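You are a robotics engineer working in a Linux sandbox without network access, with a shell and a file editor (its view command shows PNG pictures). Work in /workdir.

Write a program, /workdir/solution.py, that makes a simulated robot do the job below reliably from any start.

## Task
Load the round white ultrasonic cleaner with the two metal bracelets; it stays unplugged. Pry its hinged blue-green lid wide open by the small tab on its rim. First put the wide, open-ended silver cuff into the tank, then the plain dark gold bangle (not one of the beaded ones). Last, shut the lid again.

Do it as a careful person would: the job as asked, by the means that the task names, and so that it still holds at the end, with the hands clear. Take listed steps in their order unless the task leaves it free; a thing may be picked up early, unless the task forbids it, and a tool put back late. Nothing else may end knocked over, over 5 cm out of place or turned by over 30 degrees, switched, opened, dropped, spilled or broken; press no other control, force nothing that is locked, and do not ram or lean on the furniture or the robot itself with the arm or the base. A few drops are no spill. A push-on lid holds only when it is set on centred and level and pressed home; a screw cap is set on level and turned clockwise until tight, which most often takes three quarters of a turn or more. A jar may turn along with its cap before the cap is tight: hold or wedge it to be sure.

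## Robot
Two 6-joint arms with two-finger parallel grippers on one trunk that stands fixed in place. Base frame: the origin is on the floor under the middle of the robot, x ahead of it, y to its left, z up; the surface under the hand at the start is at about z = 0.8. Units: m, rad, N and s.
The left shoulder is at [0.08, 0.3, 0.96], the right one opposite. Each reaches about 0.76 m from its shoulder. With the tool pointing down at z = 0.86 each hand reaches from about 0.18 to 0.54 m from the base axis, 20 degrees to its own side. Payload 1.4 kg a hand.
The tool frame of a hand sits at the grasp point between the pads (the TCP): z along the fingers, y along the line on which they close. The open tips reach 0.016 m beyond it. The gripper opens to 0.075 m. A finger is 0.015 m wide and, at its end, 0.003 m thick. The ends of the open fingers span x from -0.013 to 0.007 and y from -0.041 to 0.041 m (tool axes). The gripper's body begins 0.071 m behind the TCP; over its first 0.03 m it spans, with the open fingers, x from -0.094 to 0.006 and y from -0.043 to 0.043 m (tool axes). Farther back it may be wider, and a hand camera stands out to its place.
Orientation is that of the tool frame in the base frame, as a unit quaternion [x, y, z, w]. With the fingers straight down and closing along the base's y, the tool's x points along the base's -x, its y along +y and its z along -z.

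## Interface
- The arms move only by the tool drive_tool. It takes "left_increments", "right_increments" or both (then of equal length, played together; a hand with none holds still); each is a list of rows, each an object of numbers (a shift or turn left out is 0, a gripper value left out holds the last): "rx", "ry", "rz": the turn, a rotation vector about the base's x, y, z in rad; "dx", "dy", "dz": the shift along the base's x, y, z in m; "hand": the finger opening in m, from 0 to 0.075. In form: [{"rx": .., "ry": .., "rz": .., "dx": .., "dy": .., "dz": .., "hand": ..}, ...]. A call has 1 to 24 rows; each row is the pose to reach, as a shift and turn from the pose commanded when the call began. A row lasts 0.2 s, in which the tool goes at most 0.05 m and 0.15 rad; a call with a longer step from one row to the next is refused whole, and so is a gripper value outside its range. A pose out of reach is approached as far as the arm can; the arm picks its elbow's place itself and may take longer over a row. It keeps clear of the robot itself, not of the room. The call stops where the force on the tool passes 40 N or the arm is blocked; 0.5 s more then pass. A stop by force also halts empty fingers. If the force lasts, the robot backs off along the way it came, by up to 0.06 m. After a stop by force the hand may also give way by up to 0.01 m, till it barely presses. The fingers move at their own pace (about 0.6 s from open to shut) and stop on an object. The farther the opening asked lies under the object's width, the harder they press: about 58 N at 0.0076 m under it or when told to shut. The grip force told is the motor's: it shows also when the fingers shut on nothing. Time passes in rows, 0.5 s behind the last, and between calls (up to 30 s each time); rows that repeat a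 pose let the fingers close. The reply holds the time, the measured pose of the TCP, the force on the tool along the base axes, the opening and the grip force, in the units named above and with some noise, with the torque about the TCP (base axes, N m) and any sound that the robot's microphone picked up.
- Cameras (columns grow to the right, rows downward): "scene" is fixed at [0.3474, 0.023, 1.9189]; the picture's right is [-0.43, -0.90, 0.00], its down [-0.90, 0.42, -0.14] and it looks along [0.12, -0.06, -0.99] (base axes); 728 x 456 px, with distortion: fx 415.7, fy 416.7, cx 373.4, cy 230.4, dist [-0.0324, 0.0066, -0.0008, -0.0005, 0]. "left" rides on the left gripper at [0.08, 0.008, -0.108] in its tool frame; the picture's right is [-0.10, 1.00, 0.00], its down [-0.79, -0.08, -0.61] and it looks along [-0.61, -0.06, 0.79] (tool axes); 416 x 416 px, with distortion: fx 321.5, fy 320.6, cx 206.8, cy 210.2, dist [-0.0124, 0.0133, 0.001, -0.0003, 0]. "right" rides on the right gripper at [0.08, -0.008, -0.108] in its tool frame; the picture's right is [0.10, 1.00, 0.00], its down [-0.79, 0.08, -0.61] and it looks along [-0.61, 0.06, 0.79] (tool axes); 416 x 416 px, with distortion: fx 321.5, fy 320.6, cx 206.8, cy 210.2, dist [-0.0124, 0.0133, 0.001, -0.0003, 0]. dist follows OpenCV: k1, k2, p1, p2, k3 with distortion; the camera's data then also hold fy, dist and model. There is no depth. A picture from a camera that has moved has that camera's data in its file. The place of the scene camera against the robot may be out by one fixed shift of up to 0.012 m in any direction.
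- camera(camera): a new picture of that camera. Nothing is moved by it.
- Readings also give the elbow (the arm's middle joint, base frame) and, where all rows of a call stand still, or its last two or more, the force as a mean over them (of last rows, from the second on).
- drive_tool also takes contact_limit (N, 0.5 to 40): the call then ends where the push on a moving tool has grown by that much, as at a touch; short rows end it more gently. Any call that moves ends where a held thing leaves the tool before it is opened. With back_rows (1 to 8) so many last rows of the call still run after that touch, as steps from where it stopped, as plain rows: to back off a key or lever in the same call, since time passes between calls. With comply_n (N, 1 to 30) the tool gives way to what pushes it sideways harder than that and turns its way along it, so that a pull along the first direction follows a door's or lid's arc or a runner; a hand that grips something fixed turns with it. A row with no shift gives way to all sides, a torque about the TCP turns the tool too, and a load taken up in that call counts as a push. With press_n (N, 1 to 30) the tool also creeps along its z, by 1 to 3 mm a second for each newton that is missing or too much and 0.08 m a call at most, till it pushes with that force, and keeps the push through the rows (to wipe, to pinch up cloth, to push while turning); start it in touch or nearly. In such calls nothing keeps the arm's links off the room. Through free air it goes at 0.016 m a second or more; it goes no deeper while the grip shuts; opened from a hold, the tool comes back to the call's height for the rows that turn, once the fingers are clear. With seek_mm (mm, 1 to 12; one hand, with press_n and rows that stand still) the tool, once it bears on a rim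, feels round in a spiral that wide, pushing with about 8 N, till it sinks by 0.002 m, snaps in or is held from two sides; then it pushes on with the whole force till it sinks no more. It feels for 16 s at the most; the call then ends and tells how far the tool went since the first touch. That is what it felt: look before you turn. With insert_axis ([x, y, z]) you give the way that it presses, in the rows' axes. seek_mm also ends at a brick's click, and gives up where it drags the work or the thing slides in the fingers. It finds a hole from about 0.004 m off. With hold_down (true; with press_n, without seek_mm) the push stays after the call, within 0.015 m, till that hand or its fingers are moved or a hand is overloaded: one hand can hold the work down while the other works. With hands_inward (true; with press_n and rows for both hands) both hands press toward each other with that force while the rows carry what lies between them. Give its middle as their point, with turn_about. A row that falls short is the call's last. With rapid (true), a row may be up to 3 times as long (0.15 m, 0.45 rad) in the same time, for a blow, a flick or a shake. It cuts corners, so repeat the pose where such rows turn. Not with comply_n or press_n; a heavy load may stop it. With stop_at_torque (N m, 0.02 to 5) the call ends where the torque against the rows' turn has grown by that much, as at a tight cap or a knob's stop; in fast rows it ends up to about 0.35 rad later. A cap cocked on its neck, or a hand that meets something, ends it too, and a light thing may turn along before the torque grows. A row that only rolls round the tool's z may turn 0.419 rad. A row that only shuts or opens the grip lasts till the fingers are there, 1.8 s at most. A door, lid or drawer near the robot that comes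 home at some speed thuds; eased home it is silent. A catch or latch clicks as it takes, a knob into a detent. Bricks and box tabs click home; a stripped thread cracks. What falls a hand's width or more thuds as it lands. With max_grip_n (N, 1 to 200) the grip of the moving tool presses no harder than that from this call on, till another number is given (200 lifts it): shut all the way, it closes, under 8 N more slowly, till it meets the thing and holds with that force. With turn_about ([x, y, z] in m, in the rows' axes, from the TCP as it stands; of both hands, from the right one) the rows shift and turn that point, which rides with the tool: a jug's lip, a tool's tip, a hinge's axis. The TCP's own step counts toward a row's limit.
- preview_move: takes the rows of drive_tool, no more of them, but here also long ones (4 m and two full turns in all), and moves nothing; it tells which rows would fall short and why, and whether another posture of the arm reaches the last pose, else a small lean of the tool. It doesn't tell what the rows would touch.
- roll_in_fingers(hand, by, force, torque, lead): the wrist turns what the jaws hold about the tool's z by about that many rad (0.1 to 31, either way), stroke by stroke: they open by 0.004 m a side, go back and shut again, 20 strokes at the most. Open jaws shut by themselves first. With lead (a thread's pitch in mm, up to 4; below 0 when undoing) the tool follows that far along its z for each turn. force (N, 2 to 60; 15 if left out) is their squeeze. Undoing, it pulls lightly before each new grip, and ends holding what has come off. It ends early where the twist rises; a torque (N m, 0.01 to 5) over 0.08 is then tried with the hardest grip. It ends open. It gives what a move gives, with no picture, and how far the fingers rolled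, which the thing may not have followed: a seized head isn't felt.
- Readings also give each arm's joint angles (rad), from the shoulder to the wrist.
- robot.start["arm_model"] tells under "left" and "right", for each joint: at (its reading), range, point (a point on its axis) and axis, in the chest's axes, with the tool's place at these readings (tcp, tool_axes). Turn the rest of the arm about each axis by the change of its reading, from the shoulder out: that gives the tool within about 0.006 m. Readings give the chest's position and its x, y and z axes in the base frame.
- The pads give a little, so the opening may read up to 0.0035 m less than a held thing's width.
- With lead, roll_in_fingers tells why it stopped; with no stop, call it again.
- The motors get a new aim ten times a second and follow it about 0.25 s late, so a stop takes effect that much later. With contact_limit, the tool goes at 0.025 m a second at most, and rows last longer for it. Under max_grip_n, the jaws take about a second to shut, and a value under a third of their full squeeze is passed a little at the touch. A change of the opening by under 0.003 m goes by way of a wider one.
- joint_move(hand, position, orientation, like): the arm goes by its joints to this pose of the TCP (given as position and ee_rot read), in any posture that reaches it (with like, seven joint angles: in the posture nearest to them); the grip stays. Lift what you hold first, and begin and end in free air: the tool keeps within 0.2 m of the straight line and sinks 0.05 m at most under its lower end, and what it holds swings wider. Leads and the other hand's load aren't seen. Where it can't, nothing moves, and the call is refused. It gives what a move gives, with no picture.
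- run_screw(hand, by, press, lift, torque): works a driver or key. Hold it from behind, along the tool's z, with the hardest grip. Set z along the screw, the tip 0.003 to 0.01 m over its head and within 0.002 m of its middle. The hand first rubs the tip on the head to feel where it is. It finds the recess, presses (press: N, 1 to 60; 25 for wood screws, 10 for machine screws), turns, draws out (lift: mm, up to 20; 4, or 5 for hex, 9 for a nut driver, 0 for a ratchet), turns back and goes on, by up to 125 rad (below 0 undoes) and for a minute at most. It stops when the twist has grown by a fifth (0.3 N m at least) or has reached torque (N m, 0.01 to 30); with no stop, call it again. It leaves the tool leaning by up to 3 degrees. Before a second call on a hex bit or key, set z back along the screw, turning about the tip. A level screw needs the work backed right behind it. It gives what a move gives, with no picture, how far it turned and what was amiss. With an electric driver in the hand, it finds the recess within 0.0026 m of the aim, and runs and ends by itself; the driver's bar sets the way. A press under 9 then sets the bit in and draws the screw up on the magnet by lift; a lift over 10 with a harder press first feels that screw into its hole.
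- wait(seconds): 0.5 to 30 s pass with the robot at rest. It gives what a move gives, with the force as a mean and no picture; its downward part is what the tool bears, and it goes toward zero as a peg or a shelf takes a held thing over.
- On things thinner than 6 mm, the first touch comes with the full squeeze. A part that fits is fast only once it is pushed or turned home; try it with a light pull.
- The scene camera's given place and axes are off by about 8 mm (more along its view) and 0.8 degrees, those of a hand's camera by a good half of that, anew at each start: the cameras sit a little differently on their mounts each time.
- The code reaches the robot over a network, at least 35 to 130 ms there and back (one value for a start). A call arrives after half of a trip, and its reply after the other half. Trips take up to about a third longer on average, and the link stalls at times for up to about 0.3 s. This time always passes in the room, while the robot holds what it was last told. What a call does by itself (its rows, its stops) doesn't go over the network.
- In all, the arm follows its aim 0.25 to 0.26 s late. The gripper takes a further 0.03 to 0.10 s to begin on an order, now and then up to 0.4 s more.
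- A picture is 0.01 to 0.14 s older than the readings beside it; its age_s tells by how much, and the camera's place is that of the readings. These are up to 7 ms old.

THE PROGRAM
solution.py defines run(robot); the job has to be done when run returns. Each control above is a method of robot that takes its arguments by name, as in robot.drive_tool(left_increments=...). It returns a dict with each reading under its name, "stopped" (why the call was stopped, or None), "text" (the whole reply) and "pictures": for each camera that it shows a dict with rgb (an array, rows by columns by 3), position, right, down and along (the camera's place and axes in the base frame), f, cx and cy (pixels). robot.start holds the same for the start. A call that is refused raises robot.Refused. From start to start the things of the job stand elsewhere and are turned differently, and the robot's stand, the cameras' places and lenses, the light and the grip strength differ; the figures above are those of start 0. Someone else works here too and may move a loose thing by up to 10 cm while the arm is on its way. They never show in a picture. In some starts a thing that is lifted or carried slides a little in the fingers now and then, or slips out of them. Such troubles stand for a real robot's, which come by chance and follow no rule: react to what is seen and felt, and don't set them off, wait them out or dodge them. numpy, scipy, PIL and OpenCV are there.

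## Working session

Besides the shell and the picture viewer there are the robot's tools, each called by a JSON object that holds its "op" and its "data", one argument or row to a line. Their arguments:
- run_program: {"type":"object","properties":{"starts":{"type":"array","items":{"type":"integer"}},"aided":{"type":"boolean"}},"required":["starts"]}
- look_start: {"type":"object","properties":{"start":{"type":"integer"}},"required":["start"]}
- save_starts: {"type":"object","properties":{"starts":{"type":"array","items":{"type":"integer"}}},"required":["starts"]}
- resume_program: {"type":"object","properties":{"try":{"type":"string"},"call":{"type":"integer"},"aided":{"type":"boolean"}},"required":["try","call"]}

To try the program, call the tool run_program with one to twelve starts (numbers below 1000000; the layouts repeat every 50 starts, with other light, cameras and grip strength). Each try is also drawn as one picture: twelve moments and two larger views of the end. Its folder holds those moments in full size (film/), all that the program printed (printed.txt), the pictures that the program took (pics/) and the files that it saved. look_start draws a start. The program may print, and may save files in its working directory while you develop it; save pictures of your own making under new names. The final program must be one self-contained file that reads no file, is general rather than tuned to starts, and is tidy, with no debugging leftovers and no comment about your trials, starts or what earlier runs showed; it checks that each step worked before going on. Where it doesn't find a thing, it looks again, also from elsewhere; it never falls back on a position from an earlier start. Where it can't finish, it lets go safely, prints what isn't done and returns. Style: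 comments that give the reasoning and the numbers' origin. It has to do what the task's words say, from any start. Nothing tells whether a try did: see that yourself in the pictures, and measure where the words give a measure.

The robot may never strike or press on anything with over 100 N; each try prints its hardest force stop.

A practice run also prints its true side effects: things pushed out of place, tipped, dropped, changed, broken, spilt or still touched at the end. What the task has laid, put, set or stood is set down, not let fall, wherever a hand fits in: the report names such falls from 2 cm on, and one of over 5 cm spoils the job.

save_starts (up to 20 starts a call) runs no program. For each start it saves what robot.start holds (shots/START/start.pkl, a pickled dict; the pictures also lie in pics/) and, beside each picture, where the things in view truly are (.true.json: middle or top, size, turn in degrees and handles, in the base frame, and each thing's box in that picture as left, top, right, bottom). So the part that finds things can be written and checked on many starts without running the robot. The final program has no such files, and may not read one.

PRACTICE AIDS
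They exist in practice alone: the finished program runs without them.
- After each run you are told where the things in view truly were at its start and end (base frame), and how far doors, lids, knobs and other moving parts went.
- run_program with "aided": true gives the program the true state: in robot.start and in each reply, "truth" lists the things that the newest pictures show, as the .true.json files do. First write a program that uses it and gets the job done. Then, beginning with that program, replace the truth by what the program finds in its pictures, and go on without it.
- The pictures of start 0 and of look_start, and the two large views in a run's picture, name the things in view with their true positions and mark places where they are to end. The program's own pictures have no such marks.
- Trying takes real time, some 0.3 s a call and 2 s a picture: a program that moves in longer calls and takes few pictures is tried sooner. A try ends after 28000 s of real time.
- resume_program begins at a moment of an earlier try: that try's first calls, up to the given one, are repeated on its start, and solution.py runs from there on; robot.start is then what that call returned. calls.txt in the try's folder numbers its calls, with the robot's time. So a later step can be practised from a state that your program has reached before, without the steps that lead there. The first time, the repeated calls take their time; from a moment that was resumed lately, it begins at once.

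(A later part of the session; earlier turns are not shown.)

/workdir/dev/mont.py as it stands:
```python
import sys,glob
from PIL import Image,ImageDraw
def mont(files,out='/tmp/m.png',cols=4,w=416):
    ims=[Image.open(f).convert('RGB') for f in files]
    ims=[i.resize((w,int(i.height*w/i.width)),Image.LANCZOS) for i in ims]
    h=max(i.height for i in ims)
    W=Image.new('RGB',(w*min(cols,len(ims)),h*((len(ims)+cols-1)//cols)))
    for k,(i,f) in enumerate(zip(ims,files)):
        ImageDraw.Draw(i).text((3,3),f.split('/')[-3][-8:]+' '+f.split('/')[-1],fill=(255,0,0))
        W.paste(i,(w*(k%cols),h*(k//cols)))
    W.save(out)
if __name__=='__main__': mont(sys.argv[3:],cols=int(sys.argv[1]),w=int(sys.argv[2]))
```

{"op": "run_program", "data": {
  "starts": [30,31,32,33,34,35,36,37,38,39]
}}

```text
start 30: the program ran to its end; ended at 170 s after 87 calls; force stops 0; side effects: none; picture: runs/039_start30/film.png
truly, at the start (base frame, m): cleaner lid middle [0.509, 0.0, 0.916], turned to -0.0 degrees (shut 0.0, open 100.0); silver cuff middle [0.456, -0.286, 0.812], turned -78.0 degrees; gold bangle middle [0.341, 0.245, 0.806], turned -28.0 degrees; plain brass bar middle [0.595, 0.38, 0.803], turned -90.0 degrees; flower brooch middle [0.622, 0.195, 0.81], turned -90.0 degrees; repair tray middle [0.65, 0.2, 0.807], turned -90.0 degrees; cleaner start key middle [0.409, 0.0, 0.854], slid to -0.0 (shut 0.0, open 0.002); ultrasonic cleaner middle [0.493, 0.0, 0.855], turned -90.0 degrees; flat oval glass bead middle [0.705, -0.325, 0.807], turned -38.0 degrees; bronze coin bead middle [0.714, -0.285, 0.806], turned -115.0 degrees; sponge middle [0.64, 0.52, 0.816]; faceted crystal bead middle [0.721, -0.329, 0.809], turned -100.0 degrees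; packet of two rings middle [0.736, -0.411, 0.817], turned -138.0 degrees; water jug middle [0.77, 0.38, 0.872], turned 0.0 degrees; bead board middle [0.77, -0.3, 0.808], turned -90.0 degrees; oval clasp middle [0.766, -0.267, 0.813], turned -85.0 degrees
truly, at the end (base frame, m): cleaner lid middle [0.509, 0.0, 0.916], turned to -0.0 degrees (shut 0.0, open 100.0); silver cuff middle [0.525, 0.0, 0.867], turned -52.0 degrees; cleaner tank top [0.51, 0.0, 0.855], turned -90.0 degrees; gold bangle middle [0.514, -0.011, 0.873], turned -46.0 degrees; plain brass bar middle [0.595, 0.38, 0.803], turned -90.0 degrees
truly, parts that move: cleaner lid turns from 0 (shut) to 100 (open) degrees: -0 at the start, -0 to 96.1 on the way, -0 at the end; cleaner start key slides from 0 (shut) to 2 (open) mm: -0 at the start, -0 to -0 on the way, -0 at the end
Both bracelets are in the tank and the lid is shut.

start 31: the program ran to its end; ended at 170 s after 87 calls; force stops 0; side effects: none; picture: runs/039_start31/film.png
truly, at the start (base frame, m): cleaner lid middle [0.559, 0.0, 0.916], turned to -0.0 degrees (shut 0.0, open 100.0); silver cuff middle [0.538, -0.27, 0.812], turned -80.0 degrees; gold bangle middle [0.425, 0.149, 0.806], turned 45.0 degrees; plain brass bar middle [0.645, 0.38, 0.803], turned -90.0 degrees; flower brooch middle [0.672, 0.195, 0.81], turned -90.0 degrees; cleaner start key middle [0.459, 0.0, 0.854], slid to -0.0 (shut 0.0, open 0.002); repair tray middle [0.7, 0.2, 0.807], turned -90.0 degrees; ultrasonic cleaner middle [0.543, 0.0, 0.855], turned -90.0 degrees; flower glass bead middle [0.744, -0.296, 0.808], turned 18.0 degrees; flat oval glass bead middle [0.755, -0.325, 0.807], turned -38.0 degrees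; sponge middle [0.69, 0.52, 0.816]; bronze coin bead middle [0.764, -0.285, 0.806], turned -115.0 degrees; faceted crystal bead middle [0.771, -0.329, 0.809], turned -100.0 degrees; packet of two rings middle [0.786, -0.411, 0.817], turned -138.0 degrees; water jug middle [0.82, 0.38, 0.872], turned 0.0 degrees; bead board middle [0.82, -0.3, 0.808], turned -90.0 degrees
truly, at the end (base frame, m): cleaner lid middle [0.559, 0.0, 0.916], turned to -0.0 degrees (shut 0.0, open 100.0)
truly, parts that move: cleaner lid turns from 0 (shut) to 100 (open) degrees: -0 at the start, -0 to 94.6 on the way, -0 at the end; cleaner start key slides from 0 (shut) to 2 (open) mm: -0 at the start, -0 to -0 on the way, -0 at the end
Both bracelets are in the tank and the lid is shut.

start 32: the program ran to its end; ended at 176 s after 85 calls; force stops 0; side effects: none; picture: runs/039_start32/film.png
truly, at the start (base frame, m): cleaner lid middle [0.559, -0.05, 0.916], turned to -0.0 degrees (shut 0.0, open 100.0); silver cuff middle [0.439, -0.316, 0.812], turned -85.0 degrees; gold bangle middle [0.488, 0.091, 0.806], turned 153.0 degrees; plain brass bar middle [0.645, 0.33, 0.803], turned -90.0 degrees; ultrasonic cleaner middle [0.543, -0.05, 0.855], turned -90.0 degrees; flower brooch middle [0.672, 0.145, 0.81], turned -90.0 degrees; sponge middle [0.69, 0.47, 0.816]; repair tray middle [0.7, 0.15, 0.807], turned -90.0 degrees; flower glass bead middle [0.744, -0.346, 0.808], turned 18.0 degrees; foil glass bead middle [0.747, -0.332, 0.809], turned -98.0 degrees; heart bead middle [0.756, -0.319, 0.806], turned -82.0 degrees; flat oval glass bead middle [0.755, -0.375, 0.807], turned -38.0 degrees; bronze coin bead middle [0.764, -0.335, 0.806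], turned -115.0 degrees; small heart bead middle [0.767, -0.349, 0.809], turned -20.0 degrees; faceted crystal bead middle [0.771, -0.379, 0.809], turned -100.0 degrees; water jug middle [0.82, 0.33, 0.872], turned 0.0 degrees
truly, at the end (base frame, m): cleaner lid middle [0.559, -0.05, 0.916], turned to -0.0 degrees (shut 0.0, open 100.0); silver cuff middle [0.581, -0.05, 0.867], turned -61.0 degrees; gold bangle middle [0.566, -0.058, 0.874], turned 155.0 degrees
truly, parts that move: cleaner lid turns from 0 (shut) to 100 (open) degrees: -0 at the start, -0 to 96.3 on the way, -0 at the end; cleaner start key slides from 0 (shut) to 2 (open) mm: -0 at the start, -0 to -0 on the way, -0 at the end
Both bracelets are in the tank and the lid is shut.

start 33: the program ran to its end; ended at 168 s after 85 calls; force stops 0; side effects: none; picture: runs/039_start33/film.png
truly, at the start (base frame, m): cleaner lid middle [0.509, 0.05, 0.916], turned to -0.0 degrees (shut 0.0, open 100.0); silver cuff middle [0.435, -0.24, 0.812], turned 110.0 degrees; gold bangle middle [0.409, 0.305, 0.806], turned -28.0 degrees; flower brooch middle [0.622, 0.245, 0.81], turned -90.0 degrees; plain brass bar middle [0.595, 0.43, 0.803], turned -90.0 degrees; cleaner start key middle [0.409, 0.05, 0.854], slid to -0.0 (shut 0.0, open 0.002); repair tray middle [0.65, 0.25, 0.807], turned -90.0 degrees; ultrasonic cleaner middle [0.493, 0.05, 0.855], turned -90.0 degrees; head pin middle [0.689, -0.25, 0.814], turned 100.0 degrees; flower glass bead middle [0.694, -0.246, 0.808], turned 18.0 degrees; foil glass bead middle [0.697, -0.232, 0.809], turned -98.0 degrees; flat oval glass bead middle [0.705, -0.275, 0.807], turned -38.0 degrees; heart bead middle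 [0.706, -0.219, 0.806], turned -82.0 degrees; bronze coin bead middle [0.714, -0.235, 0.806], turned -115.0 degrees; faceted crystal bead middle [0.721, -0.279, 0.809], turned -100.0 degrees; packet of two rings middle [0.736, -0.361, 0.817], turned -138.0 degrees
truly, at the end (base frame, m): cleaner lid middle [0.509, 0.05, 0.916], turned to -0.0 degrees (shut 0.0, open 100.0); plain brass bar middle [0.595, 0.43, 0.803], turned -90.0 degrees
truly, parts that move: cleaner lid turns from 0 (shut) to 100 (open) degrees: -0 at the start, -0 to 94.9 on the way, -0 at the end; cleaner start key slides from 0 (shut) to 2 (open) mm: -0 at the start, -0 to -0 on the way, -0 at the end
Both bracelets are in the tank and the lid is shut.

start 34: the program ran to its end; ended at 200 s after 113 calls; force stops 0; side effects: none; picture: runs/039_start34/film.png
truly, at the start (base frame, m): cleaner lid middle [0.509, -0.05, 0.916], turned to -0.0 degrees (shut 0.0, open 100.0); silver cuff middle [0.355, -0.276, 0.812], turned -61.0 degrees; gold bangle middle [0.448, 0.208, 0.806], turned 89.0 degrees; plain brass bar middle [0.595, 0.33, 0.803], turned -90.0 degrees; cleaner start key middle [0.409, -0.05, 0.854], slid to -0.0 (shut 0.0, open 0.002); ultrasonic cleaner middle [0.493, -0.05, 0.855], turned -90.0 degrees; flower brooch middle [0.622, 0.145, 0.81], turned -90.0 degrees; repair tray middle [0.65, 0.15, 0.807], turned -90.0 degrees; sponge middle [0.64, 0.47, 0.816]; flower glass bead middle [0.694, -0.346, 0.808], turned 18.0 degrees; foil glass bead middle [0.697, -0.332, 0.809], turned -98.0 degrees; heart bead middle [0.706, -0.319, 0.806], turned -82.0 degrees; flat oval glass bead middle [0.705, -0.375, 0.807], turned -38.0 degrees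; bronze coin bead middle [0.714, -0.335, 0.806], turned -115.0 degrees; faceted crystal bead middle [0.721, -0.379, 0.809], turned -100.0 degrees; water jug middle [0.77, 0.33, 0.872], turned 0.0 degrees
truly, at the end (base frame, m): cleaner lid middle [0.509, -0.05, 0.916], turned to -0.0 degrees (shut 0.0, open 100.0); silver cuff middle [0.522, -0.051, 0.867], turned -51.0 degrees; cleaner tank top [0.51, -0.05, 0.855], turned -90.0 degrees; gold bangle middle [0.515, -0.059, 0.873], turned 79.0 degrees
truly, parts that move: cleaner lid turns from 0 (shut) to 100 (open) degrees: -0 at the start, -0 to 95.4 on the way, -0 at the end; cleaner start key slides from 0 (shut) to 2 (open) mm: -0 at the start, -0 to -0 on the way, -0 at the end
Looking again: the silver cuff is not in the hand.
The right hand was held up: stopped in row 1 (right hand): the held thing left the tool; the commanded pose is now the measured one.
Both bracelets are in the tank and the lid is shut.

start 35: the program ran to its end; ended at 181 s after 90 calls; force stops 0; side effects: none; picture: runs/039_start35/film.png
truly, at the start (base frame, m): cleaner lid middle [0.609, 0.0, 0.916], turned to -0.0 degrees (shut 0.0, open 100.0); silver cuff middle [0.642, -0.218, 0.812], turned -74.0 degrees; gold bangle middle [0.573, 0.211, 0.806], turned 105.0 degrees; cleaner start key middle [0.509, 0.0, 0.854], slid to -0.0 (shut 0.0, open 0.002); plain brass bar middle [0.695, 0.38, 0.803], turned -90.0 degrees; flower brooch middle [0.722, 0.195, 0.81], turned -90.0 degrees; ultrasonic cleaner middle [0.593, 0.0, 0.855], turned -90.0 degrees; repair tray middle [0.75, 0.2, 0.807], turned -90.0 degrees; flower glass bead middle [0.794, -0.296, 0.808], turned 18.0 degrees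; foil glass bead middle [0.797, -0.282, 0.809], turned -98.0 degrees; sponge middle [0.74, 0.52, 0.816]; flat oval glass bead middle [0.805, -0.325, 0.807], turned -38.0 degrees; heart bead middle [0.806, -0.269, 0.806], turned -82.0 degrees; bronze coin bead middle [0.814, -0.285, 0.806], turned -115.0 degrees; faceted crystal bead middle [0.821, -0.329, 0.809], turned -100.0 degrees
truly, at the end (base frame, m): cleaner lid middle [0.609, 0.0, 0.916], turned to -0.0 degrees (shut 0.0, open 100.0)
truly, parts that move: cleaner lid turns from 0 (shut) to 100 (open) degrees: -0 at the start, -0 to 96.1 on the way, -0 at the end; cleaner start key slides from 0 (shut) to 2 (open) mm: -0 at the start, -0 to -0 on the way, -0 at the end
Both bracelets are in the tank and the lid is shut.

start 36: the program ran to its end; ended at 175 s after 88 calls; force stops 0; side effects: none; picture: runs/039_start36/film.png
truly, at the start (base frame, m): cleaner lid middle [0.609, -0.05, 0.916], turned to -0.0 degrees (shut 0.0, open 100.0); silver cuff middle [0.453, -0.243, 0.812], turned 84.0 degrees; gold bangle middle [0.496, 0.091, 0.806], turned 118.0 degrees; cleaner start key middle [0.509, -0.05, 0.854], slid to -0.0 (shut 0.0, open 0.002); plain brass bar middle [0.695, 0.33, 0.803], turned -90.0 degrees; ultrasonic cleaner middle [0.593, -0.05, 0.855], turned -90.0 degrees; flower brooch middle [0.722, 0.145, 0.81], turned -90.0 degrees; sponge middle [0.74, 0.47, 0.816]; repair tray middle [0.75, 0.15, 0.807], turned -90.0 degrees; flower glass bead middle [0.794, -0.346, 0.808], turned 18.0 degrees; flat oval glass bead middle [0.805, -0.375, 0.807], turned -38.0 degrees; bronze coin bead middle [0.814, -0.335, 0.806], turned -115.0 degrees; faceted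 crystal bead middle [0.821, -0.379, 0.809], turned -100.0 degrees
truly, at the end (base frame, m): cleaner lid middle [0.609, -0.05, 0.916], turned to -0.0 degrees (shut 0.0, open 100.0); silver cuff middle [0.62, -0.034, 0.867], turned 103.0 degrees; gold bangle middle [0.619, -0.058, 0.877], turned 117.0 degrees
truly, parts that move: cleaner lid turns from 0 (shut) to 100 (open) degrees: -0 at the start, -0 to 97.1 on the way, -0 at the end; cleaner start key slides from 0 (shut) to 2 (open) mm: -0 at the start, -0 to -0 on the way, -0 at the end
Both bracelets are in the tank and the lid is shut.

start 37: the program ran to its end; ended at 170 s after 85 calls; force stops 0; side effects: none; picture: runs/039_start37/film.png
truly, at the start (base frame, m): cleaner lid middle [0.559, 0.05, 0.916], turned to -0.0 degrees (shut 0.0, open 100.0); silver cuff middle [0.484, -0.179, 0.812], turned -95.0 degrees; gold bangle middle [0.505, 0.294, 0.806], turned 10.0 degrees; cleaner start key middle [0.459, 0.05, 0.854], slid to -0.0 (shut 0.0, open 0.002); flower brooch middle [0.672, 0.245, 0.81], turned -90.0 degrees; plain brass bar middle [0.645, 0.43, 0.803], turned -90.0 degrees; ultrasonic cleaner middle [0.543, 0.05, 0.855], turned -90.0 degrees; repair tray middle [0.7, 0.25, 0.807], turned -90.0 degrees; flower glass bead middle [0.744, -0.246, 0.808], turned 18.0 degrees; foil glass bead middle [0.747, -0.232, 0.809], turned -98.0 degrees; flat oval glass bead middle [0.755, -0.275, 0.807], turned -38.0 degrees; heart bead middle [0.756, -0.219, 0.806], turned -82.0 degrees; bronze coin bead middle [0.764, -0.235, 0.806], turned -115.0 degrees; faceted crystal bead middle [0.771, -0.279, 0.809], turned -100.0 degrees; small heart bead middle [0.767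, -0.249, 0.809], turned -20.0 degrees; packet of two rings middle [0.786, -0.361, 0.817], turned -138.0 degrees
truly, at the end (base frame, m): cleaner lid middle [0.559, 0.05, 0.916], turned to -0.0 degrees (shut 0.0, open 100.0)
truly, parts that move: cleaner lid turns from 0 (shut) to 100 (open) degrees: -0 at the start, -0 to 94.8 on the way, -0 at the end; cleaner start key slides from 0 (shut) to 2 (open) mm: -0 at the start, -0 to -0 on the way, -0 at the end
Both bracelets are in the tank and the lid is shut.

start 38: the program ran to its end; ended at 168 s after 86 calls; force stops 0; side effects: none; picture: runs/039_start38/film.png
truly, at the start (base frame, m): cleaner lid middle [0.559, 0.0, 0.916], turned to -0.0 degrees (shut 0.0, open 100.0); silver cuff middle [0.436, -0.145, 0.812], turned -57.0 degrees; gold bangle middle [0.553, 0.14, 0.806], turned -163.0 degrees; plain brass bar middle [0.645, 0.38, 0.803], turned -90.0 degrees; flower brooch middle [0.672, 0.195, 0.81], turned -90.0 degrees; cleaner start key middle [0.459, 0.0, 0.854], slid to -0.0 (shut 0.0, open 0.002); repair tray middle [0.7, 0.2, 0.807], turned -90.0 degrees; ultrasonic cleaner middle [0.543, 0.0, 0.855], turned -90.0 degrees; flower glass bead middle [0.744, -0.296, 0.808], turned 18.0 degrees; foil glass bead middle [0.747, -0.282, 0.809], turned -98.0 degrees; flat oval glass bead middle [0.755, -0.325, 0.807], turned -38.0 degrees; heart bead middle [0.756, -0.269, 0.806], turned -82.0 degrees; sponge middle [0.69, 0.52, 0.816]; bronze coin bead middle [0.764, -0.285, 0.806], turned -115.0 degrees; faceted crystal bead middle [0.771, -0.329, 0.809], turned -100.0 degrees; packet of two rings middle [0.786, -0.411, 0.817], turned -138.0 degrees
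truly, at the end (base frame, m): cleaner lid middle [0.559, 0.0, 0.916], turned to -0.0 degrees (shut 0.0, open 100.0)
truly, parts that move: cleaner lid turns from 0 (shut) to 100 (open) degrees: -0 at the start, -0 to 95.4 on the way, -0 at the end; cleaner start key slides from 0 (shut) to 2 (open) mm: -0 at the start, -0 to -0 on the way, -0 at the end
Both bracelets are in the tank and the lid is shut.

start 39: the program ran to its end; ended at 172 s after 87 calls; force stops 0; side effects: none; picture: runs/039_start39/film.png
truly, at the start (base frame, m): cleaner lid middle [0.559, -0.05, 0.916], turned to -0.0 degrees (shut 0.0, open 100.0); silver cuff middle [0.495, -0.34, 0.812], turned -99.0 degrees; gold bangle middle [0.385, 0.124, 0.806], turned 97.0 degrees; ultrasonic cleaner middle [0.543, -0.05, 0.855], turned -90.0 degrees; flower brooch middle [0.672, 0.145, 0.81], turned -90.0 degrees; sponge middle [0.69, 0.47, 0.816]; repair tray middle [0.7, 0.15, 0.807], turned -90.0 degrees; flower glass bead middle [0.744, -0.346, 0.808], turned 18.0 degrees; foil glass bead middle [0.747, -0.332, 0.809], turned -98.0 degrees; heart bead middle [0.756, -0.319, 0.806], turned -82.0 degrees; flat oval glass bead middle [0.755, -0.375, 0.807], turned -38.0 degrees; bronze coin bead middle [0.764, -0.335, 0.806], turned -115.0 degrees; small heart bead middle [0.767, -0.349, 0.809], turned -20.0 degrees; spiral bead middle [0.776, -0.337, 0.806], turned -90.0 degrees; faceted crystal bead middle [0.771, -0.379, 0.809], turned -100.0 degrees; ultrasonic cleaner cord middle [0.721, -0.033, 0.818]
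truly, at the end (base frame, m): cleaner lid middle [0.559, -0.05, 0.916], turned to -0.0 degrees (shut 0.0, open 100.0); silver cuff middle [0.574, -0.052, 0.867], turned -71.0 degrees; cleaner tank top [0.56, -0.05, 0.855], turned -90.0 degrees; gold bangle middle [0.563, -0.06, 0.873], turned 98.0 degrees
truly, parts that move: cleaner lid turns from 0 (shut) to 100 (open) degrees: -0 at the start, -0 to 95.3 on the way, -0 at the end; cleaner start key slides from 0 (shut) to 2 (open) mm: -0 at the start, -0 to -0 on the way, -0 at the end
Both bracelets are in the tank and the lid is shut.
```

```bash
cd /workdir/dev; python3 tanks.py '039_*'; python3 -c "
from PIL import Image
i=Image.open('/tmp/m.png'); i.resize((1008,1400),Image.LANCZOS).save('/tmp/t.png')"; cd ../runs/039_start34; ls pics/*.png | tr '\n' ' '; sed -n 17,62p calls.txt | tr '\n' ';'; python3 ../../dev/mont.py 4 320 $(ls $PWD/pics/*_right.png | tail -n +4 | head -8)
```

```text
pics/000_left.png pics/000_right.png pics/000_scene.png pics/004_scene.png pics/009_right.png pics/013_right.png pics/024_scene.png pics/028_right.png pics/034_right.png pics/042_right.png pics/046_scene.png pics/050_right.png pics/056_right.png pics/064_right.png pics/068_right.png pics/078_scene.png pics/082_left.png pics/088_left.png pics/098_left.png pics/102_left.png pics/111_scene.png pics/114_right.png pics/120_right.png pics/134_right.png pics/138_scene.png 17 42.1 s drive_tool;18 42.2 s camera;19 47.5 s drive_tool;20 48.6 s wait;21 48.7 s camera;22 51.7 s drive_tool;23 52.8 s wait;24 53.5 s drive_tool;25 54.6 s wait;26 54.7 s camera;27 56.8 s drive_tool;28 58.0 s drive_tool;29 59.0 s wait;30 60.2 s drive_tool;31 61.4 s drive_tool;32 62.5 s wait;33 62.5 s camera;34 63.4 s drive_tool;35 67.0 s drive_tool;36 67.0 s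 camera;37 72.2 s drive_tool;38 73.3 s wait;39 73.4 s camera;40 76.3 s drive_tool;41 77.4 s wait;42 78.4 s drive_tool;43 79.4 s wait;44 79.5 s camera;45 81.6 s drive_tool;46 82.8 s drive_tool;47 83.9 s wait;48 84.9 s drive_tool;49 86.0 s drive_tool;50 87.1 s wait;51 87.2 s camera;52 91.2 s drive_tool;53 92.3 s wait;54 92.4 s camera;55 95.2 s drive_tool;56 96.7 s drive_tool;57 97.8 s wait;58 98.5 s drive_tool;59 99.9 s drive_tool;60 102.7 s drive_tool;61 107.0 s drive_tool;62 107.0 s camera;
```

View /tmp/t.png

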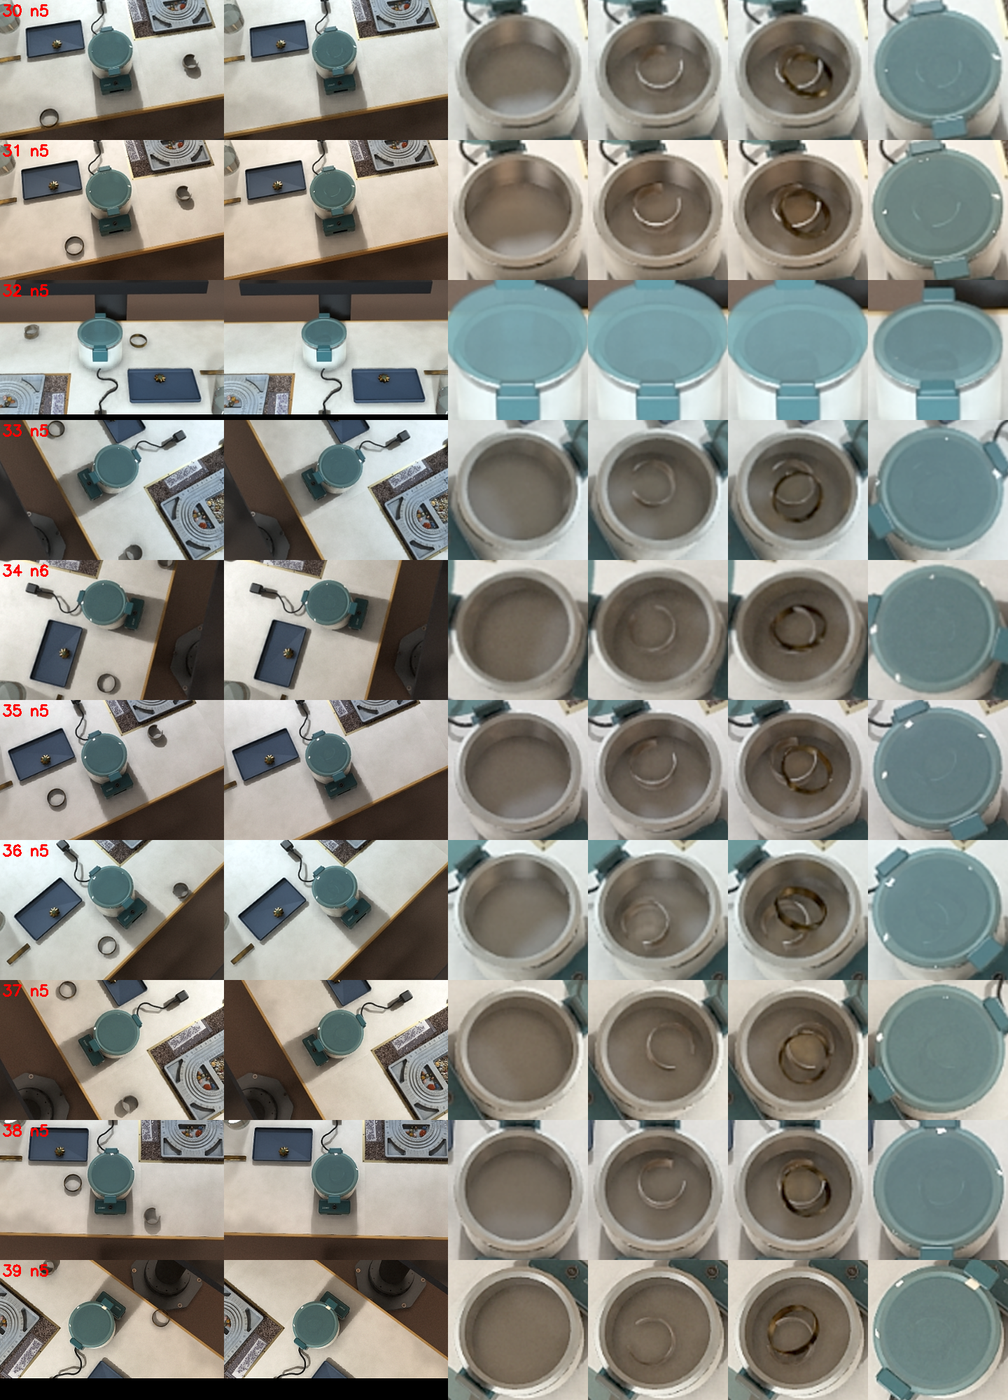

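View /tmp/m.png

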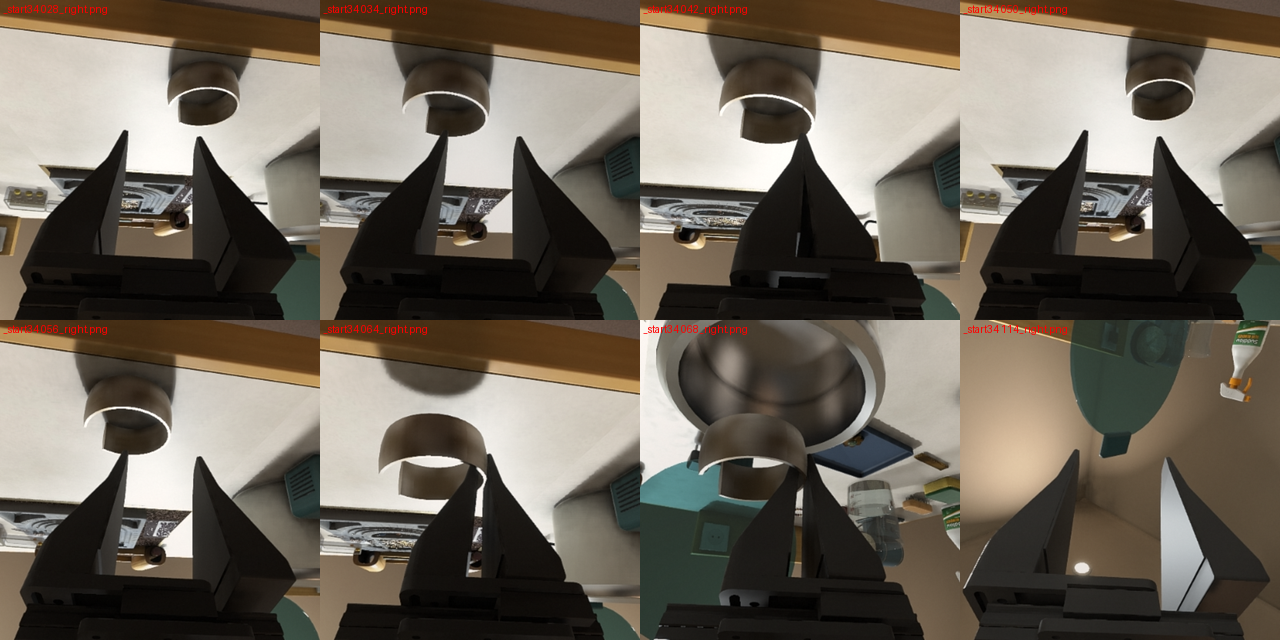

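{"op": "run_program", "data": {
  "starts": [40,41,42,43,44,45,46,47,48,49]
}}

```text
start 40: the program ran to its end; ended at 172 s after 89 calls; force stops 0; side effects: none; picture: runs/040_start40/film.png
truly, at the start (base frame, m): cleaner lid middle [0.509, -0.05, 0.916], turned to -0.0 degrees (shut 0.0, open 100.0); silver cuff middle [0.49, -0.2, 0.812], turned 92.0 degrees; gold bangle middle [0.509, 0.112, 0.806], turned 13.0 degrees; plain brass bar middle [0.595, 0.33, 0.803], turned -90.0 degrees; cleaner start key middle [0.409, -0.05, 0.854], slid to -0.0 (shut 0.0, open 0.002); ultrasonic cleaner middle [0.493, -0.05, 0.855], turned -90.0 degrees; flower brooch middle [0.622, 0.145, 0.81], turned -90.0 degrees; sponge middle [0.64, 0.47, 0.816]; repair tray middle [0.65, 0.15, 0.807], turned -90.0 degrees; flower glass bead middle [0.694, -0.346, 0.808], turned 18.0 degrees; foil glass bead middle [0.697, -0.332, 0.809], turned -98.0 degrees; heart bead middle [0.706, -0.319, 0.806], turned -82.0 degrees; flat oval glass bead middle [0.705, -0.375, 0.807], turned -38.0 degrees; bronze coin bead middle [0.714, -0.335, 0.806], turned -115.0 degrees; small heart bead middle [0.717, -0.349, 0.809], turned -20.0 degrees; faceted crystal bead middle [0.721, -0.379, 0.809], turned -100.0 degrees
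truly, at the end (base frame, m): cleaner lid middle [0.51, -0.048, 0.916], turned to -0.0 degrees (shut 0.0, open 100.0); silver cuff middle [0.521, -0.035, 0.867], turned 116.0 degrees; cleaner tank top [0.511, -0.048, 0.855], turned -88.0 degrees; gold bangle middle [0.519, -0.05, 0.879], turned 4.0 degrees
truly, parts that move: cleaner lid turns from 0 (shut) to 100 (open) degrees: -0 at the start, -0 to 100.1 on the way, -0 at the end; cleaner start key slides from 0 (shut) to 2 (open) mm: -0 at the start, -0 to -0 on the way, -0 at the end
Both bracelets are in the tank and the lid is shut.

start 41: the program ran to its end; ended at 177 s after 90 calls; force stops 0; side effects: none; picture: runs/040_start41/film.png
truly, at the start (base frame, m): cleaner lid middle [0.559, 0.0, 0.916], turned to -0.0 degrees (shut 0.0, open 100.0); silver cuff middle [0.569, -0.179, 0.812], turned -140.0 degrees; gold bangle middle [0.41, 0.206, 0.806], turned 110.0 degrees; plain brass bar middle [0.645, 0.38, 0.803], turned -90.0 degrees; flower brooch middle [0.672, 0.195, 0.81], turned -90.0 degrees; cleaner start key middle [0.459, 0.0, 0.854], slid to -0.0 (shut 0.0, open 0.002); repair tray middle [0.7, 0.2, 0.807], turned -90.0 degrees; ultrasonic cleaner middle [0.543, 0.0, 0.855], turned -90.0 degrees; flower glass bead middle [0.744, -0.296, 0.808], turned 18.0 degrees; foil glass bead middle [0.747, -0.282, 0.809], turned -98.0 degrees; flat oval glass bead middle [0.755, -0.325, 0.807], turned -38.0 degrees; heart bead middle [0.756, -0.269, 0.806], turned -82.0 degrees; sponge middle [0.69, 0.52, 0.816]; bronze coin bead middle [0.764, -0.285, 0.806], turned -115.0 degrees; small heart bead middle [0.767, -0.299, 0.809], turned -20.0 degrees; faceted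 crystal bead middle [0.771, -0.329, 0.809], turned -100.0 degrees
truly, at the end (base frame, m): cleaner lid middle [0.559, 0.0, 0.916], turned to -0.0 degrees (shut 0.0, open 100.0); silver cuff middle [0.581, -0.003, 0.867], turned -143.0 degrees; cleaner tank top [0.56, 0.0, 0.855], turned -90.0 degrees; gold bangle middle [0.57, -0.01, 0.878], turned 102.0 degrees
truly, parts that move: cleaner lid turns from 0 (shut) to 100 (open) degrees: -0 at the start, -0 to 95.5 on the way, -0 at the end; cleaner start key slides from 0 (shut) to 2 (open) mm: -0 at the start, -0 to -0 on the way, -0 at the end
Both bracelets are in the tank and the lid is shut.

start 42: the program ran to its end; ended at 174 s after 85 calls; force stops 0; side effects: none; picture: runs/040_start42/film.png
truly, at the start (base frame, m): cleaner lid middle [0.559, 0.0, 0.916], turned to -0.0 degrees (shut 0.0, open 100.0); silver cuff middle [0.598, -0.182, 0.812], turned 155.0 degrees; gold bangle middle [0.554, 0.283, 0.806], turned -46.0 degrees; plain brass bar middle [0.645, 0.38, 0.803], turned -90.0 degrees; flower brooch middle [0.672, 0.195, 0.81], turned -90.0 degrees; cleaner start key middle [0.459, 0.0, 0.854], slid to -0.0 (shut 0.0, open 0.002); repair tray middle [0.7, 0.2, 0.807], turned -90.0 degrees; ultrasonic cleaner middle [0.543, 0.0, 0.855], turned -90.0 degrees; flower glass bead middle [0.744, -0.296, 0.808], turned 18.0 degrees; foil glass bead middle [0.747, -0.282, 0.809], turned -98.0 degrees; flat oval glass bead middle [0.755, -0.325, 0.807], turned -38.0 degrees; sponge middle [0.69, 0.52, 0.816]; heart bead middle [0.756, -0.269, 0.806], turned -82.0 degrees; bronze coin bead middle [0.764, -0.285, 0.806], turned -115.0 degrees; small heart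 bead middle [0.767, -0.299, 0.809], turned -20.0 degrees; spiral bead middle [0.776, -0.287, 0.806], turned -90.0 degrees
truly, at the end (base frame, m): cleaner lid middle [0.559, 0.0, 0.916], turned to -0.0 degrees (shut 0.0, open 100.0)
truly, parts that move: cleaner lid turns from 0 (shut) to 100 (open) degrees: -0 at the start, -0 to 94.6 on the way, -0 at the end; cleaner start key slides from 0 (shut) to 2 (open) mm: -0 at the start, -0 to -0 on the way, -0 at the end
Both bracelets are in the tank and the lid is shut.

start 43: the program ran to its end; ended at 188 s after 92 calls; force stops 0; side effects: none; picture: runs/040_start43/film.png
truly, at the start (base frame, m): cleaner lid middle [0.609, 0.0, 0.916], turned to -0.0 degrees (shut 0.0, open 100.0); silver cuff middle [0.485, -0.137, 0.812], turned 137.0 degrees; gold bangle middle [0.561, 0.198, 0.806], turned -109.0 degrees; plain brass bar middle [0.695, 0.38, 0.803], turned -90.0 degrees; cleaner start key middle [0.509, 0.0, 0.854], slid to -0.0 (shut 0.0, open 0.002); flower brooch middle [0.722, 0.195, 0.81], turned -90.0 degrees; ultrasonic cleaner middle [0.593, 0.0, 0.855], turned -90.0 degrees; repair tray middle [0.75, 0.2, 0.807], turned -90.0 degrees; flower glass bead middle [0.794, -0.296, 0.808], turned 18.0 degrees; foil glass bead middle [0.797, -0.282, 0.809], turned -98.0 degrees; flat oval glass bead middle [0.805, -0.325, 0.807], turned -38.0 degrees; sponge middle [0.74, 0.52, 0.816]; bronze coin bead middle [0.814, -0.285, 0.806], turned -115.0 degrees; faceted crystal bead middle [0.821, -0.329, 0.809], turned -100.0 degrees
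truly, at the end (base frame, m): cleaner lid middle [0.609, 0.0, 0.916], turned to -0.0 degrees (shut 0.0, open 100.0)
truly, parts that move: cleaner lid turns from 0 (shut) to 100 (open) degrees: -0 at the start, -0 to 96.7 on the way, -0 at the end; cleaner start key slides from 0 (shut) to 2 (open) mm: -0 at the start, -0 to -0 on the way, -0 at the end
Both bracelets are in the tank and the lid is shut.

start 44: the program ran to its end; ended at 164 s after 87 calls; force stops 0; side effects: none; picture: runs/040_start44/film.png
truly, at the start (base frame, m): cleaner lid middle [0.509, 0.0, 0.916], turned to -0.0 degrees (shut 0.0, open 100.0); silver cuff middle [0.425, -0.146, 0.812], turned -83.0 degrees; gold bangle middle [0.508, 0.156, 0.806], turned 37.0 degrees; plain brass bar middle [0.595, 0.38, 0.803], turned -90.0 degrees; flower brooch middle [0.622, 0.195, 0.81], turned -90.0 degrees; repair tray middle [0.65, 0.2, 0.807], turned -90.0 degrees; cleaner start key middle [0.409, 0.0, 0.854], slid to -0.0 (shut 0.0, open 0.002); flower glass bead middle [0.694, -0.296, 0.808], turned 18.0 degrees; foil glass bead middle [0.697, -0.282, 0.809], turned -98.0 degrees; flat oval glass bead middle [0.705, -0.325, 0.807], turned -38.0 degrees; ultrasonic cleaner middle [0.493, 0.0, 0.855], turned -90.0 degrees; heart bead middle [0.706, -0.269, 0.806], turned -82.0 degrees; bronze coin bead middle [0.714, -0.285, 0.806], turned -115.0 degrees; sponge middle [0.64, 0.52, 0.816]; faceted crystal bead middle [0.721, -0.329, 0.809], turned -100.0 degrees; packet of two rings middle [0.736, -0.411, 0.817], turned -138.0 degrees
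truly, at the end (base frame, m): cleaner lid middle [0.509, 0.0, 0.916], turned to -0.0 degrees (shut 0.0, open 100.0); silver cuff middle [0.527, 0.003, 0.867], turned -96.0 degrees; cleaner tank top [0.51, 0.0, 0.855], turned -90.0 degrees; gold bangle middle [0.518, -0.007, 0.878], turned 11.0 degrees
truly, parts that move: cleaner lid turns from 0 (shut) to 100 (open) degrees: -0 at the start, -0 to 95.2 on the way, -0 at the end; cleaner start key slides from 0 (shut) to 2 (open) mm: -0 at the start, -0 to -0 on the way, -0 at the end
Both bracelets are in the tank and the lid is shut.

start 45: the program ran to its end; ended at 202 s after 103 calls; force stops 0; side effects: none; picture: runs/040_start45/film.png
truly, at the start (base frame, m): cleaner lid middle [0.559, -0.05, 0.916], turned to -0.0 degrees (shut 0.0, open 100.0); silver cuff middle [0.576, -0.293, 0.812], turned 53.0 degrees; gold bangle middle [0.394, 0.177, 0.806], turned 145.0 degrees; plain brass bar middle [0.645, 0.33, 0.803], turned -90.0 degrees; cleaner start key middle [0.459, -0.05, 0.854], slid to -0.0 (shut 0.0, open 0.002); ultrasonic cleaner middle [0.543, -0.05, 0.855], turned -90.0 degrees; flower brooch middle [0.672, 0.145, 0.81], turned -90.0 degrees; sponge middle [0.69, 0.47, 0.816]; repair tray middle [0.7, 0.15, 0.807], turned -90.0 degrees; flat oval glass bead middle [0.755, -0.375, 0.807], turned -38.0 degrees; bronze coin bead middle [0.764, -0.335, 0.806], turned -115.0 degrees; water jug middle [0.82, 0.33, 0.872], turned 0.0 degrees; packet of two rings middle [0.786, -0.461, 0.817], turned -138.0 degrees; oval clasp middle [0.816, -0.317, 0.813], turned -85.0 degrees; ultrasonic cleaner cord middle [0.721, -0.033, 0.818]; bead board middle [0.82,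 -0.35, 0.808], turned -90.0 degrees
truly, at the end (base frame, m): cleaner lid middle [0.559, -0.05, 0.916], turned to -0.0 degrees (shut 0.0, open 100.0); silver cuff middle [0.568, -0.036, 0.867], turned 85.0 degrees; cleaner tank top [0.56, -0.05, 0.855], turned -90.0 degrees; gold bangle middle [0.561, -0.057, 0.877], turned 138.0 degrees
truly, parts that move: cleaner lid turns from 0 (shut) to 100 (open) degrees: -0 at the start, -0 to 96.6 on the way, -0 at the end; cleaner start key slides from 0 (shut) to 2 (open) mm: -0 at the start, -0 to -0 on the way, -0 at the end
Both bracelets are in the tank and the lid is shut.

start 46: the program ran to its end; ended at 163 s after 86 calls; force stops 0; side effects: none; picture: runs/040_start46/film.png
truly, at the start (base frame, m): cleaner lid middle [0.509, 0.0, 0.916], turned to -0.0 degrees (shut 0.0, open 100.0); silver cuff middle [0.517, -0.205, 0.812], turned -30.0 degrees; gold bangle middle [0.373, 0.194, 0.806], turned 113.0 degrees; plain brass bar middle [0.595, 0.38, 0.803], turned -90.0 degrees; flower brooch middle [0.622, 0.195, 0.81], turned -90.0 degrees; repair tray middle [0.65, 0.2, 0.807], turned -90.0 degrees; head pin middle [0.689, -0.3, 0.814], turned 100.0 degrees; cleaner start key middle [0.409, 0.0, 0.854], slid to -0.0 (shut 0.0, open 0.002); flower glass bead middle [0.694, -0.296, 0.808], turned 18.0 degrees; foil glass bead middle [0.697, -0.282, 0.809], turned -98.0 degrees; ultrasonic cleaner middle [0.493, 0.0, 0.855], turned -90.0 degrees; flat oval glass bead middle [0.705, -0.325, 0.807], turned -38.0 degrees; bronze coin bead middle [0.714, -0.285, 0.806], turned -115.0 degrees; sponge middle [0.64, 0.52, 0.816]; small heart bead middle [0.717, -0.299, 0.809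], turned -20.0 degrees; faceted crystal bead middle [0.721, -0.329, 0.809], turned -100.0 degrees
truly, at the end (base frame, m): cleaner lid middle [0.509, 0.0, 0.916], turned to -0.0 degrees (shut 0.0, open 100.0)
truly, parts that move: cleaner lid turns from 0 (shut) to 100 (open) degrees: -0 at the start, -0 to 96 on the way, -0 at the end; cleaner start key slides from 0 (shut) to 2 (open) mm: -0 at the start, -0 to -0 on the way, -0 at the end
Both bracelets are in the tank and the lid is shut.

start 47: the program ran to its end; ended at 172 s after 87 calls; force stops 0; side effects: none; picture: runs/040_start47/film.png
truly, at the start (base frame, m): cleaner lid middle [0.509, 0.05, 0.916], turned to -0.0 degrees (shut 0.0, open 100.0); silver cuff middle [0.55, -0.166, 0.812], turned 131.0 degrees; gold bangle middle [0.407, 0.253, 0.806], turned 132.0 degrees; flower brooch middle [0.622, 0.245, 0.81], turned -90.0 degrees; plain brass bar middle [0.595, 0.43, 0.803], turned -90.0 degrees; cleaner start key middle [0.409, 0.05, 0.854], slid to -0.0 (shut 0.0, open 0.002); repair tray middle [0.65, 0.25, 0.807], turned -90.0 degrees; ultrasonic cleaner middle [0.493, 0.05, 0.855], turned -90.0 degrees; flower glass bead middle [0.694, -0.246, 0.808], turned 18.0 degrees; foil glass bead middle [0.697, -0.232, 0.809], turned -98.0 degrees; flat oval glass bead middle [0.705, -0.275, 0.807], turned -38.0 degrees; heart bead middle [0.706, -0.219, 0.806], turned -82.0 degrees; bronze coin bead middle [0.714, -0.235, 0.806], turned -115.0 degrees; faceted crystal bead middle [0.721, -0.279, 0.809], turned -100.0 degrees; small heart bead middle [0.717, -0.249, 0.809], turned -20.0 degrees; packet of two rings middle [0.736, -0.361, 0.817], turned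 -138.0 degrees
truly, at the end (base frame, m): cleaner lid middle [0.509, 0.05, 0.916], turned to -0.0 degrees (shut 0.0, open 100.0); plain brass bar middle [0.595, 0.43, 0.803], turned -90.0 degrees
truly, parts that move: cleaner lid turns from 0 (shut) to 100 (open) degrees: -0 at the start, -0 to 94.2 on the way, -0 at the end; cleaner start key slides from 0 (shut) to 2 (open) mm: -0 at the start, -0 to -0 on the way, -0 at the end
Both bracelets are in the tank and the lid is shut.

start 48: the program ran to its end; ended at 168 s after 89 calls; force stops 0; side effects: none; picture: runs/040_start48/film.png
truly, at the start (base frame, m): cleaner lid middle [0.559, -0.05, 0.916], turned to -0.0 degrees (shut 0.0, open 100.0); silver cuff middle [0.566, -0.247, 0.812], turned 75.0 degrees; gold bangle middle [0.505, 0.205, 0.806], turned 50.0 degrees; plain brass bar middle [0.645, 0.33, 0.803], turned -90.0 degrees; ultrasonic cleaner middle [0.543, -0.05, 0.855], turned -90.0 degrees; flower brooch middle [0.672, 0.145, 0.81], turned -90.0 degrees; sponge middle [0.69, 0.47, 0.816]; repair tray middle [0.7, 0.15, 0.807], turned -90.0 degrees; water jug middle [0.82, 0.33, 0.872], turned 0.0 degrees; ultrasonic cleaner cord middle [0.721, -0.033, 0.818]; bead board middle [0.82, -0.35, 0.808], turned -90.0 degrees; long packet of beads middle [0.803, -0.189, 0.803], turned -87.0 degrees; bench brush middle [0.79, 0.5, 0.817], turned -90.0 degrees
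truly, at the end (base frame, m): cleaner lid middle [0.559, -0.05, 0.916], turned to -0.0 degrees (shut 0.0, open 100.0); silver cuff middle [0.567, -0.041, 0.867], turned 97.0 degrees; cleaner tank top [0.56, -0.05, 0.855], turned -90.0 degrees; gold bangle middle [0.562, -0.058, 0.878], turned 16.0 degrees
truly, parts that move: cleaner lid turns from 0 (shut) to 100 (open) degrees: -0 at the start, -0 to 94.8 on the way, -0 at the end; cleaner start key slides from 0 (shut) to 2 (open) mm: -0 at the start, -0 to -0 on the way, -0 at the end
Both bracelets are in the tank and the lid is shut.

start 49: the program ran to its end; ended at 389 s after 174 calls; force stops 0; side effects: none; picture: runs/040_start49/film.png
truly, at the start (base frame, m): cleaner lid middle [0.509, -0.05, 0.916], turned to -0.0 degrees (shut 0.0, open 100.0); silver cuff middle [0.441, -0.354, 0.812], turned -168.0 degrees; gold bangle middle [0.417, 0.23, 0.806], turned -179.0 degrees; plain brass bar middle [0.595, 0.33, 0.803], turned -90.0 degrees; cleaner start key middle [0.409, -0.05, 0.854], slid to -0.0 (shut 0.0, open 0.002); ultrasonic cleaner middle [0.493, -0.05, 0.855], turned -90.0 degrees; flower brooch middle [0.622, 0.145, 0.81], turned -90.0 degrees; head pin middle [0.689, -0.35, 0.814], turned 100.0 degrees; sponge middle [0.64, 0.47, 0.816]; flower glass bead middle [0.694, -0.346, 0.808], turned 18.0 degrees; repair tray middle [0.65, 0.15, 0.807], turned -90.0 degrees; foil glass bead middle [0.697, -0.332, 0.809], turned -98.0 degrees; heart bead middle [0.706, -0.319, 0.806], turned -82.0 degrees; flat oval glass bead middle [0.705, -0.375, 0.807], turned -38.0 degrees; bronze coin bead middle [0.714, -0.335, 0.806], turned -115.0 degrees; small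 heart bead middle [0.717, -0.349, 0.809], turned -20.0 degrees
truly, at the end (base frame, m): cleaner lid middle [0.518, -0.037, 0.916], turned to -0.0 degrees (shut 0.0, open 100.0); silver cuff middle [0.536, -0.043, 0.867], turned -138.0 degrees; gold bangle middle [0.525, -0.046, 0.878], turned 151.0 degrees
truly, parts that move: cleaner lid turns from 0 (shut) to 100 (open) degrees: -0 at the start, -0 to 105 on the way, -0 at the end; cleaner start key slides from 0 (shut) to 2 (open) mm: -0 at the start, -0 to -0 on the way, -0 at the end
Looking again: the right hand cannot reach [ 0.35 -0.18  0.96].
Looking again: the cleaner is not where it was seen.
Looking again: the cleaner is not where it was seen.
Looking again: the gold bangle is not where it was seen.
Both bracelets are in the tank and the lid is shut.
```

```bash
cd /workdir/runs/040_start49; ls pics/*.png | tr '\n' ' '; python3 ../../dev/mont.py 5 280 $(ls $PWD/pics/*_right.png | head -20); sed -n 17,75p calls.txt | sed 's/drive_tool/d/' | tr '\n' ';'
```

```text
pics/000_left.png pics/000_right.png pics/000_scene.png pics/004_scene.png pics/005_scene.png pics/010_right.png pics/014_right.png pics/023_scene.png pics/028_right.png pics/034_right.png pics/043_scene.png pics/048_right.png pics/052_scene.png pics/057_right.png pics/061_right.png pics/066_scene.png pics/071_right.png pics/075_right.png pics/083_scene.png pics/086_left.png pics/091_left.png pics/096_right.png pics/101_right.png pics/105_right.png pics/112_right.png pics/116_right.png pics/125_scene.png pics/128_left.png pics/133_left.png pics/138_left.png pics/141_left.png pics/143_scene.png pics/146_left.png pics/151_left.png pics/154_left.png pics/161_left.png pics/165_left.png pics/174_scene.png pics/177_left.png pics/182_right.png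 pics/185_right.png pics/203_right.png pics/207_scene.png 17 44.4 s d;18 44.5 s camera;19 50.8 s d;20 52.6 s d;21 53.6 s wait;22 53.8 s camera;23 56.5 s d;24 57.6 s wait;25 58.4 s d;26 59.5 s wait;27 59.6 s camera;28 62.4 s d;29 63.5 s wait;30 67.6 s d;31 69.6 s d;32 74.3 s d;33 74.4 s camera;34 80.6 s d;35 83.0 s d;36 84.1 s wait;37 84.2 s camera;38 90.2 s d;39 92.6 s d;40 92.7 s camera;41 98.9 s d;42 101.1 s d;43 102.2 s wait;44 102.3 s camera;45 106.3 s d;46 107.4 s wait;47 107.5 s camera;48 110.0 s d;49 115.4 s d;50 117.8 s d;51 117.9 s camera;52 124.2 s d;53 126.0 s d;54 127.1 s wait;55 127.2 s camera;56 130.4 s d;57 131.5 s wait;58 131.6 s camera;59 134.4 s d;60 135.5 s wait;61 136.5 s d;62 140.6 s d;63 143.2 s d;64 147.9 s d;65 148.0 s camera;66 153.1 s d;67 154.2 s wait;68 154.3 s camera;69 158.6 s d;70 165.2 s d;71 166.3 s wait;72 166.4 s camera;73 170.3 s d;74 177.5 s d;75 178.6 s wait;
```

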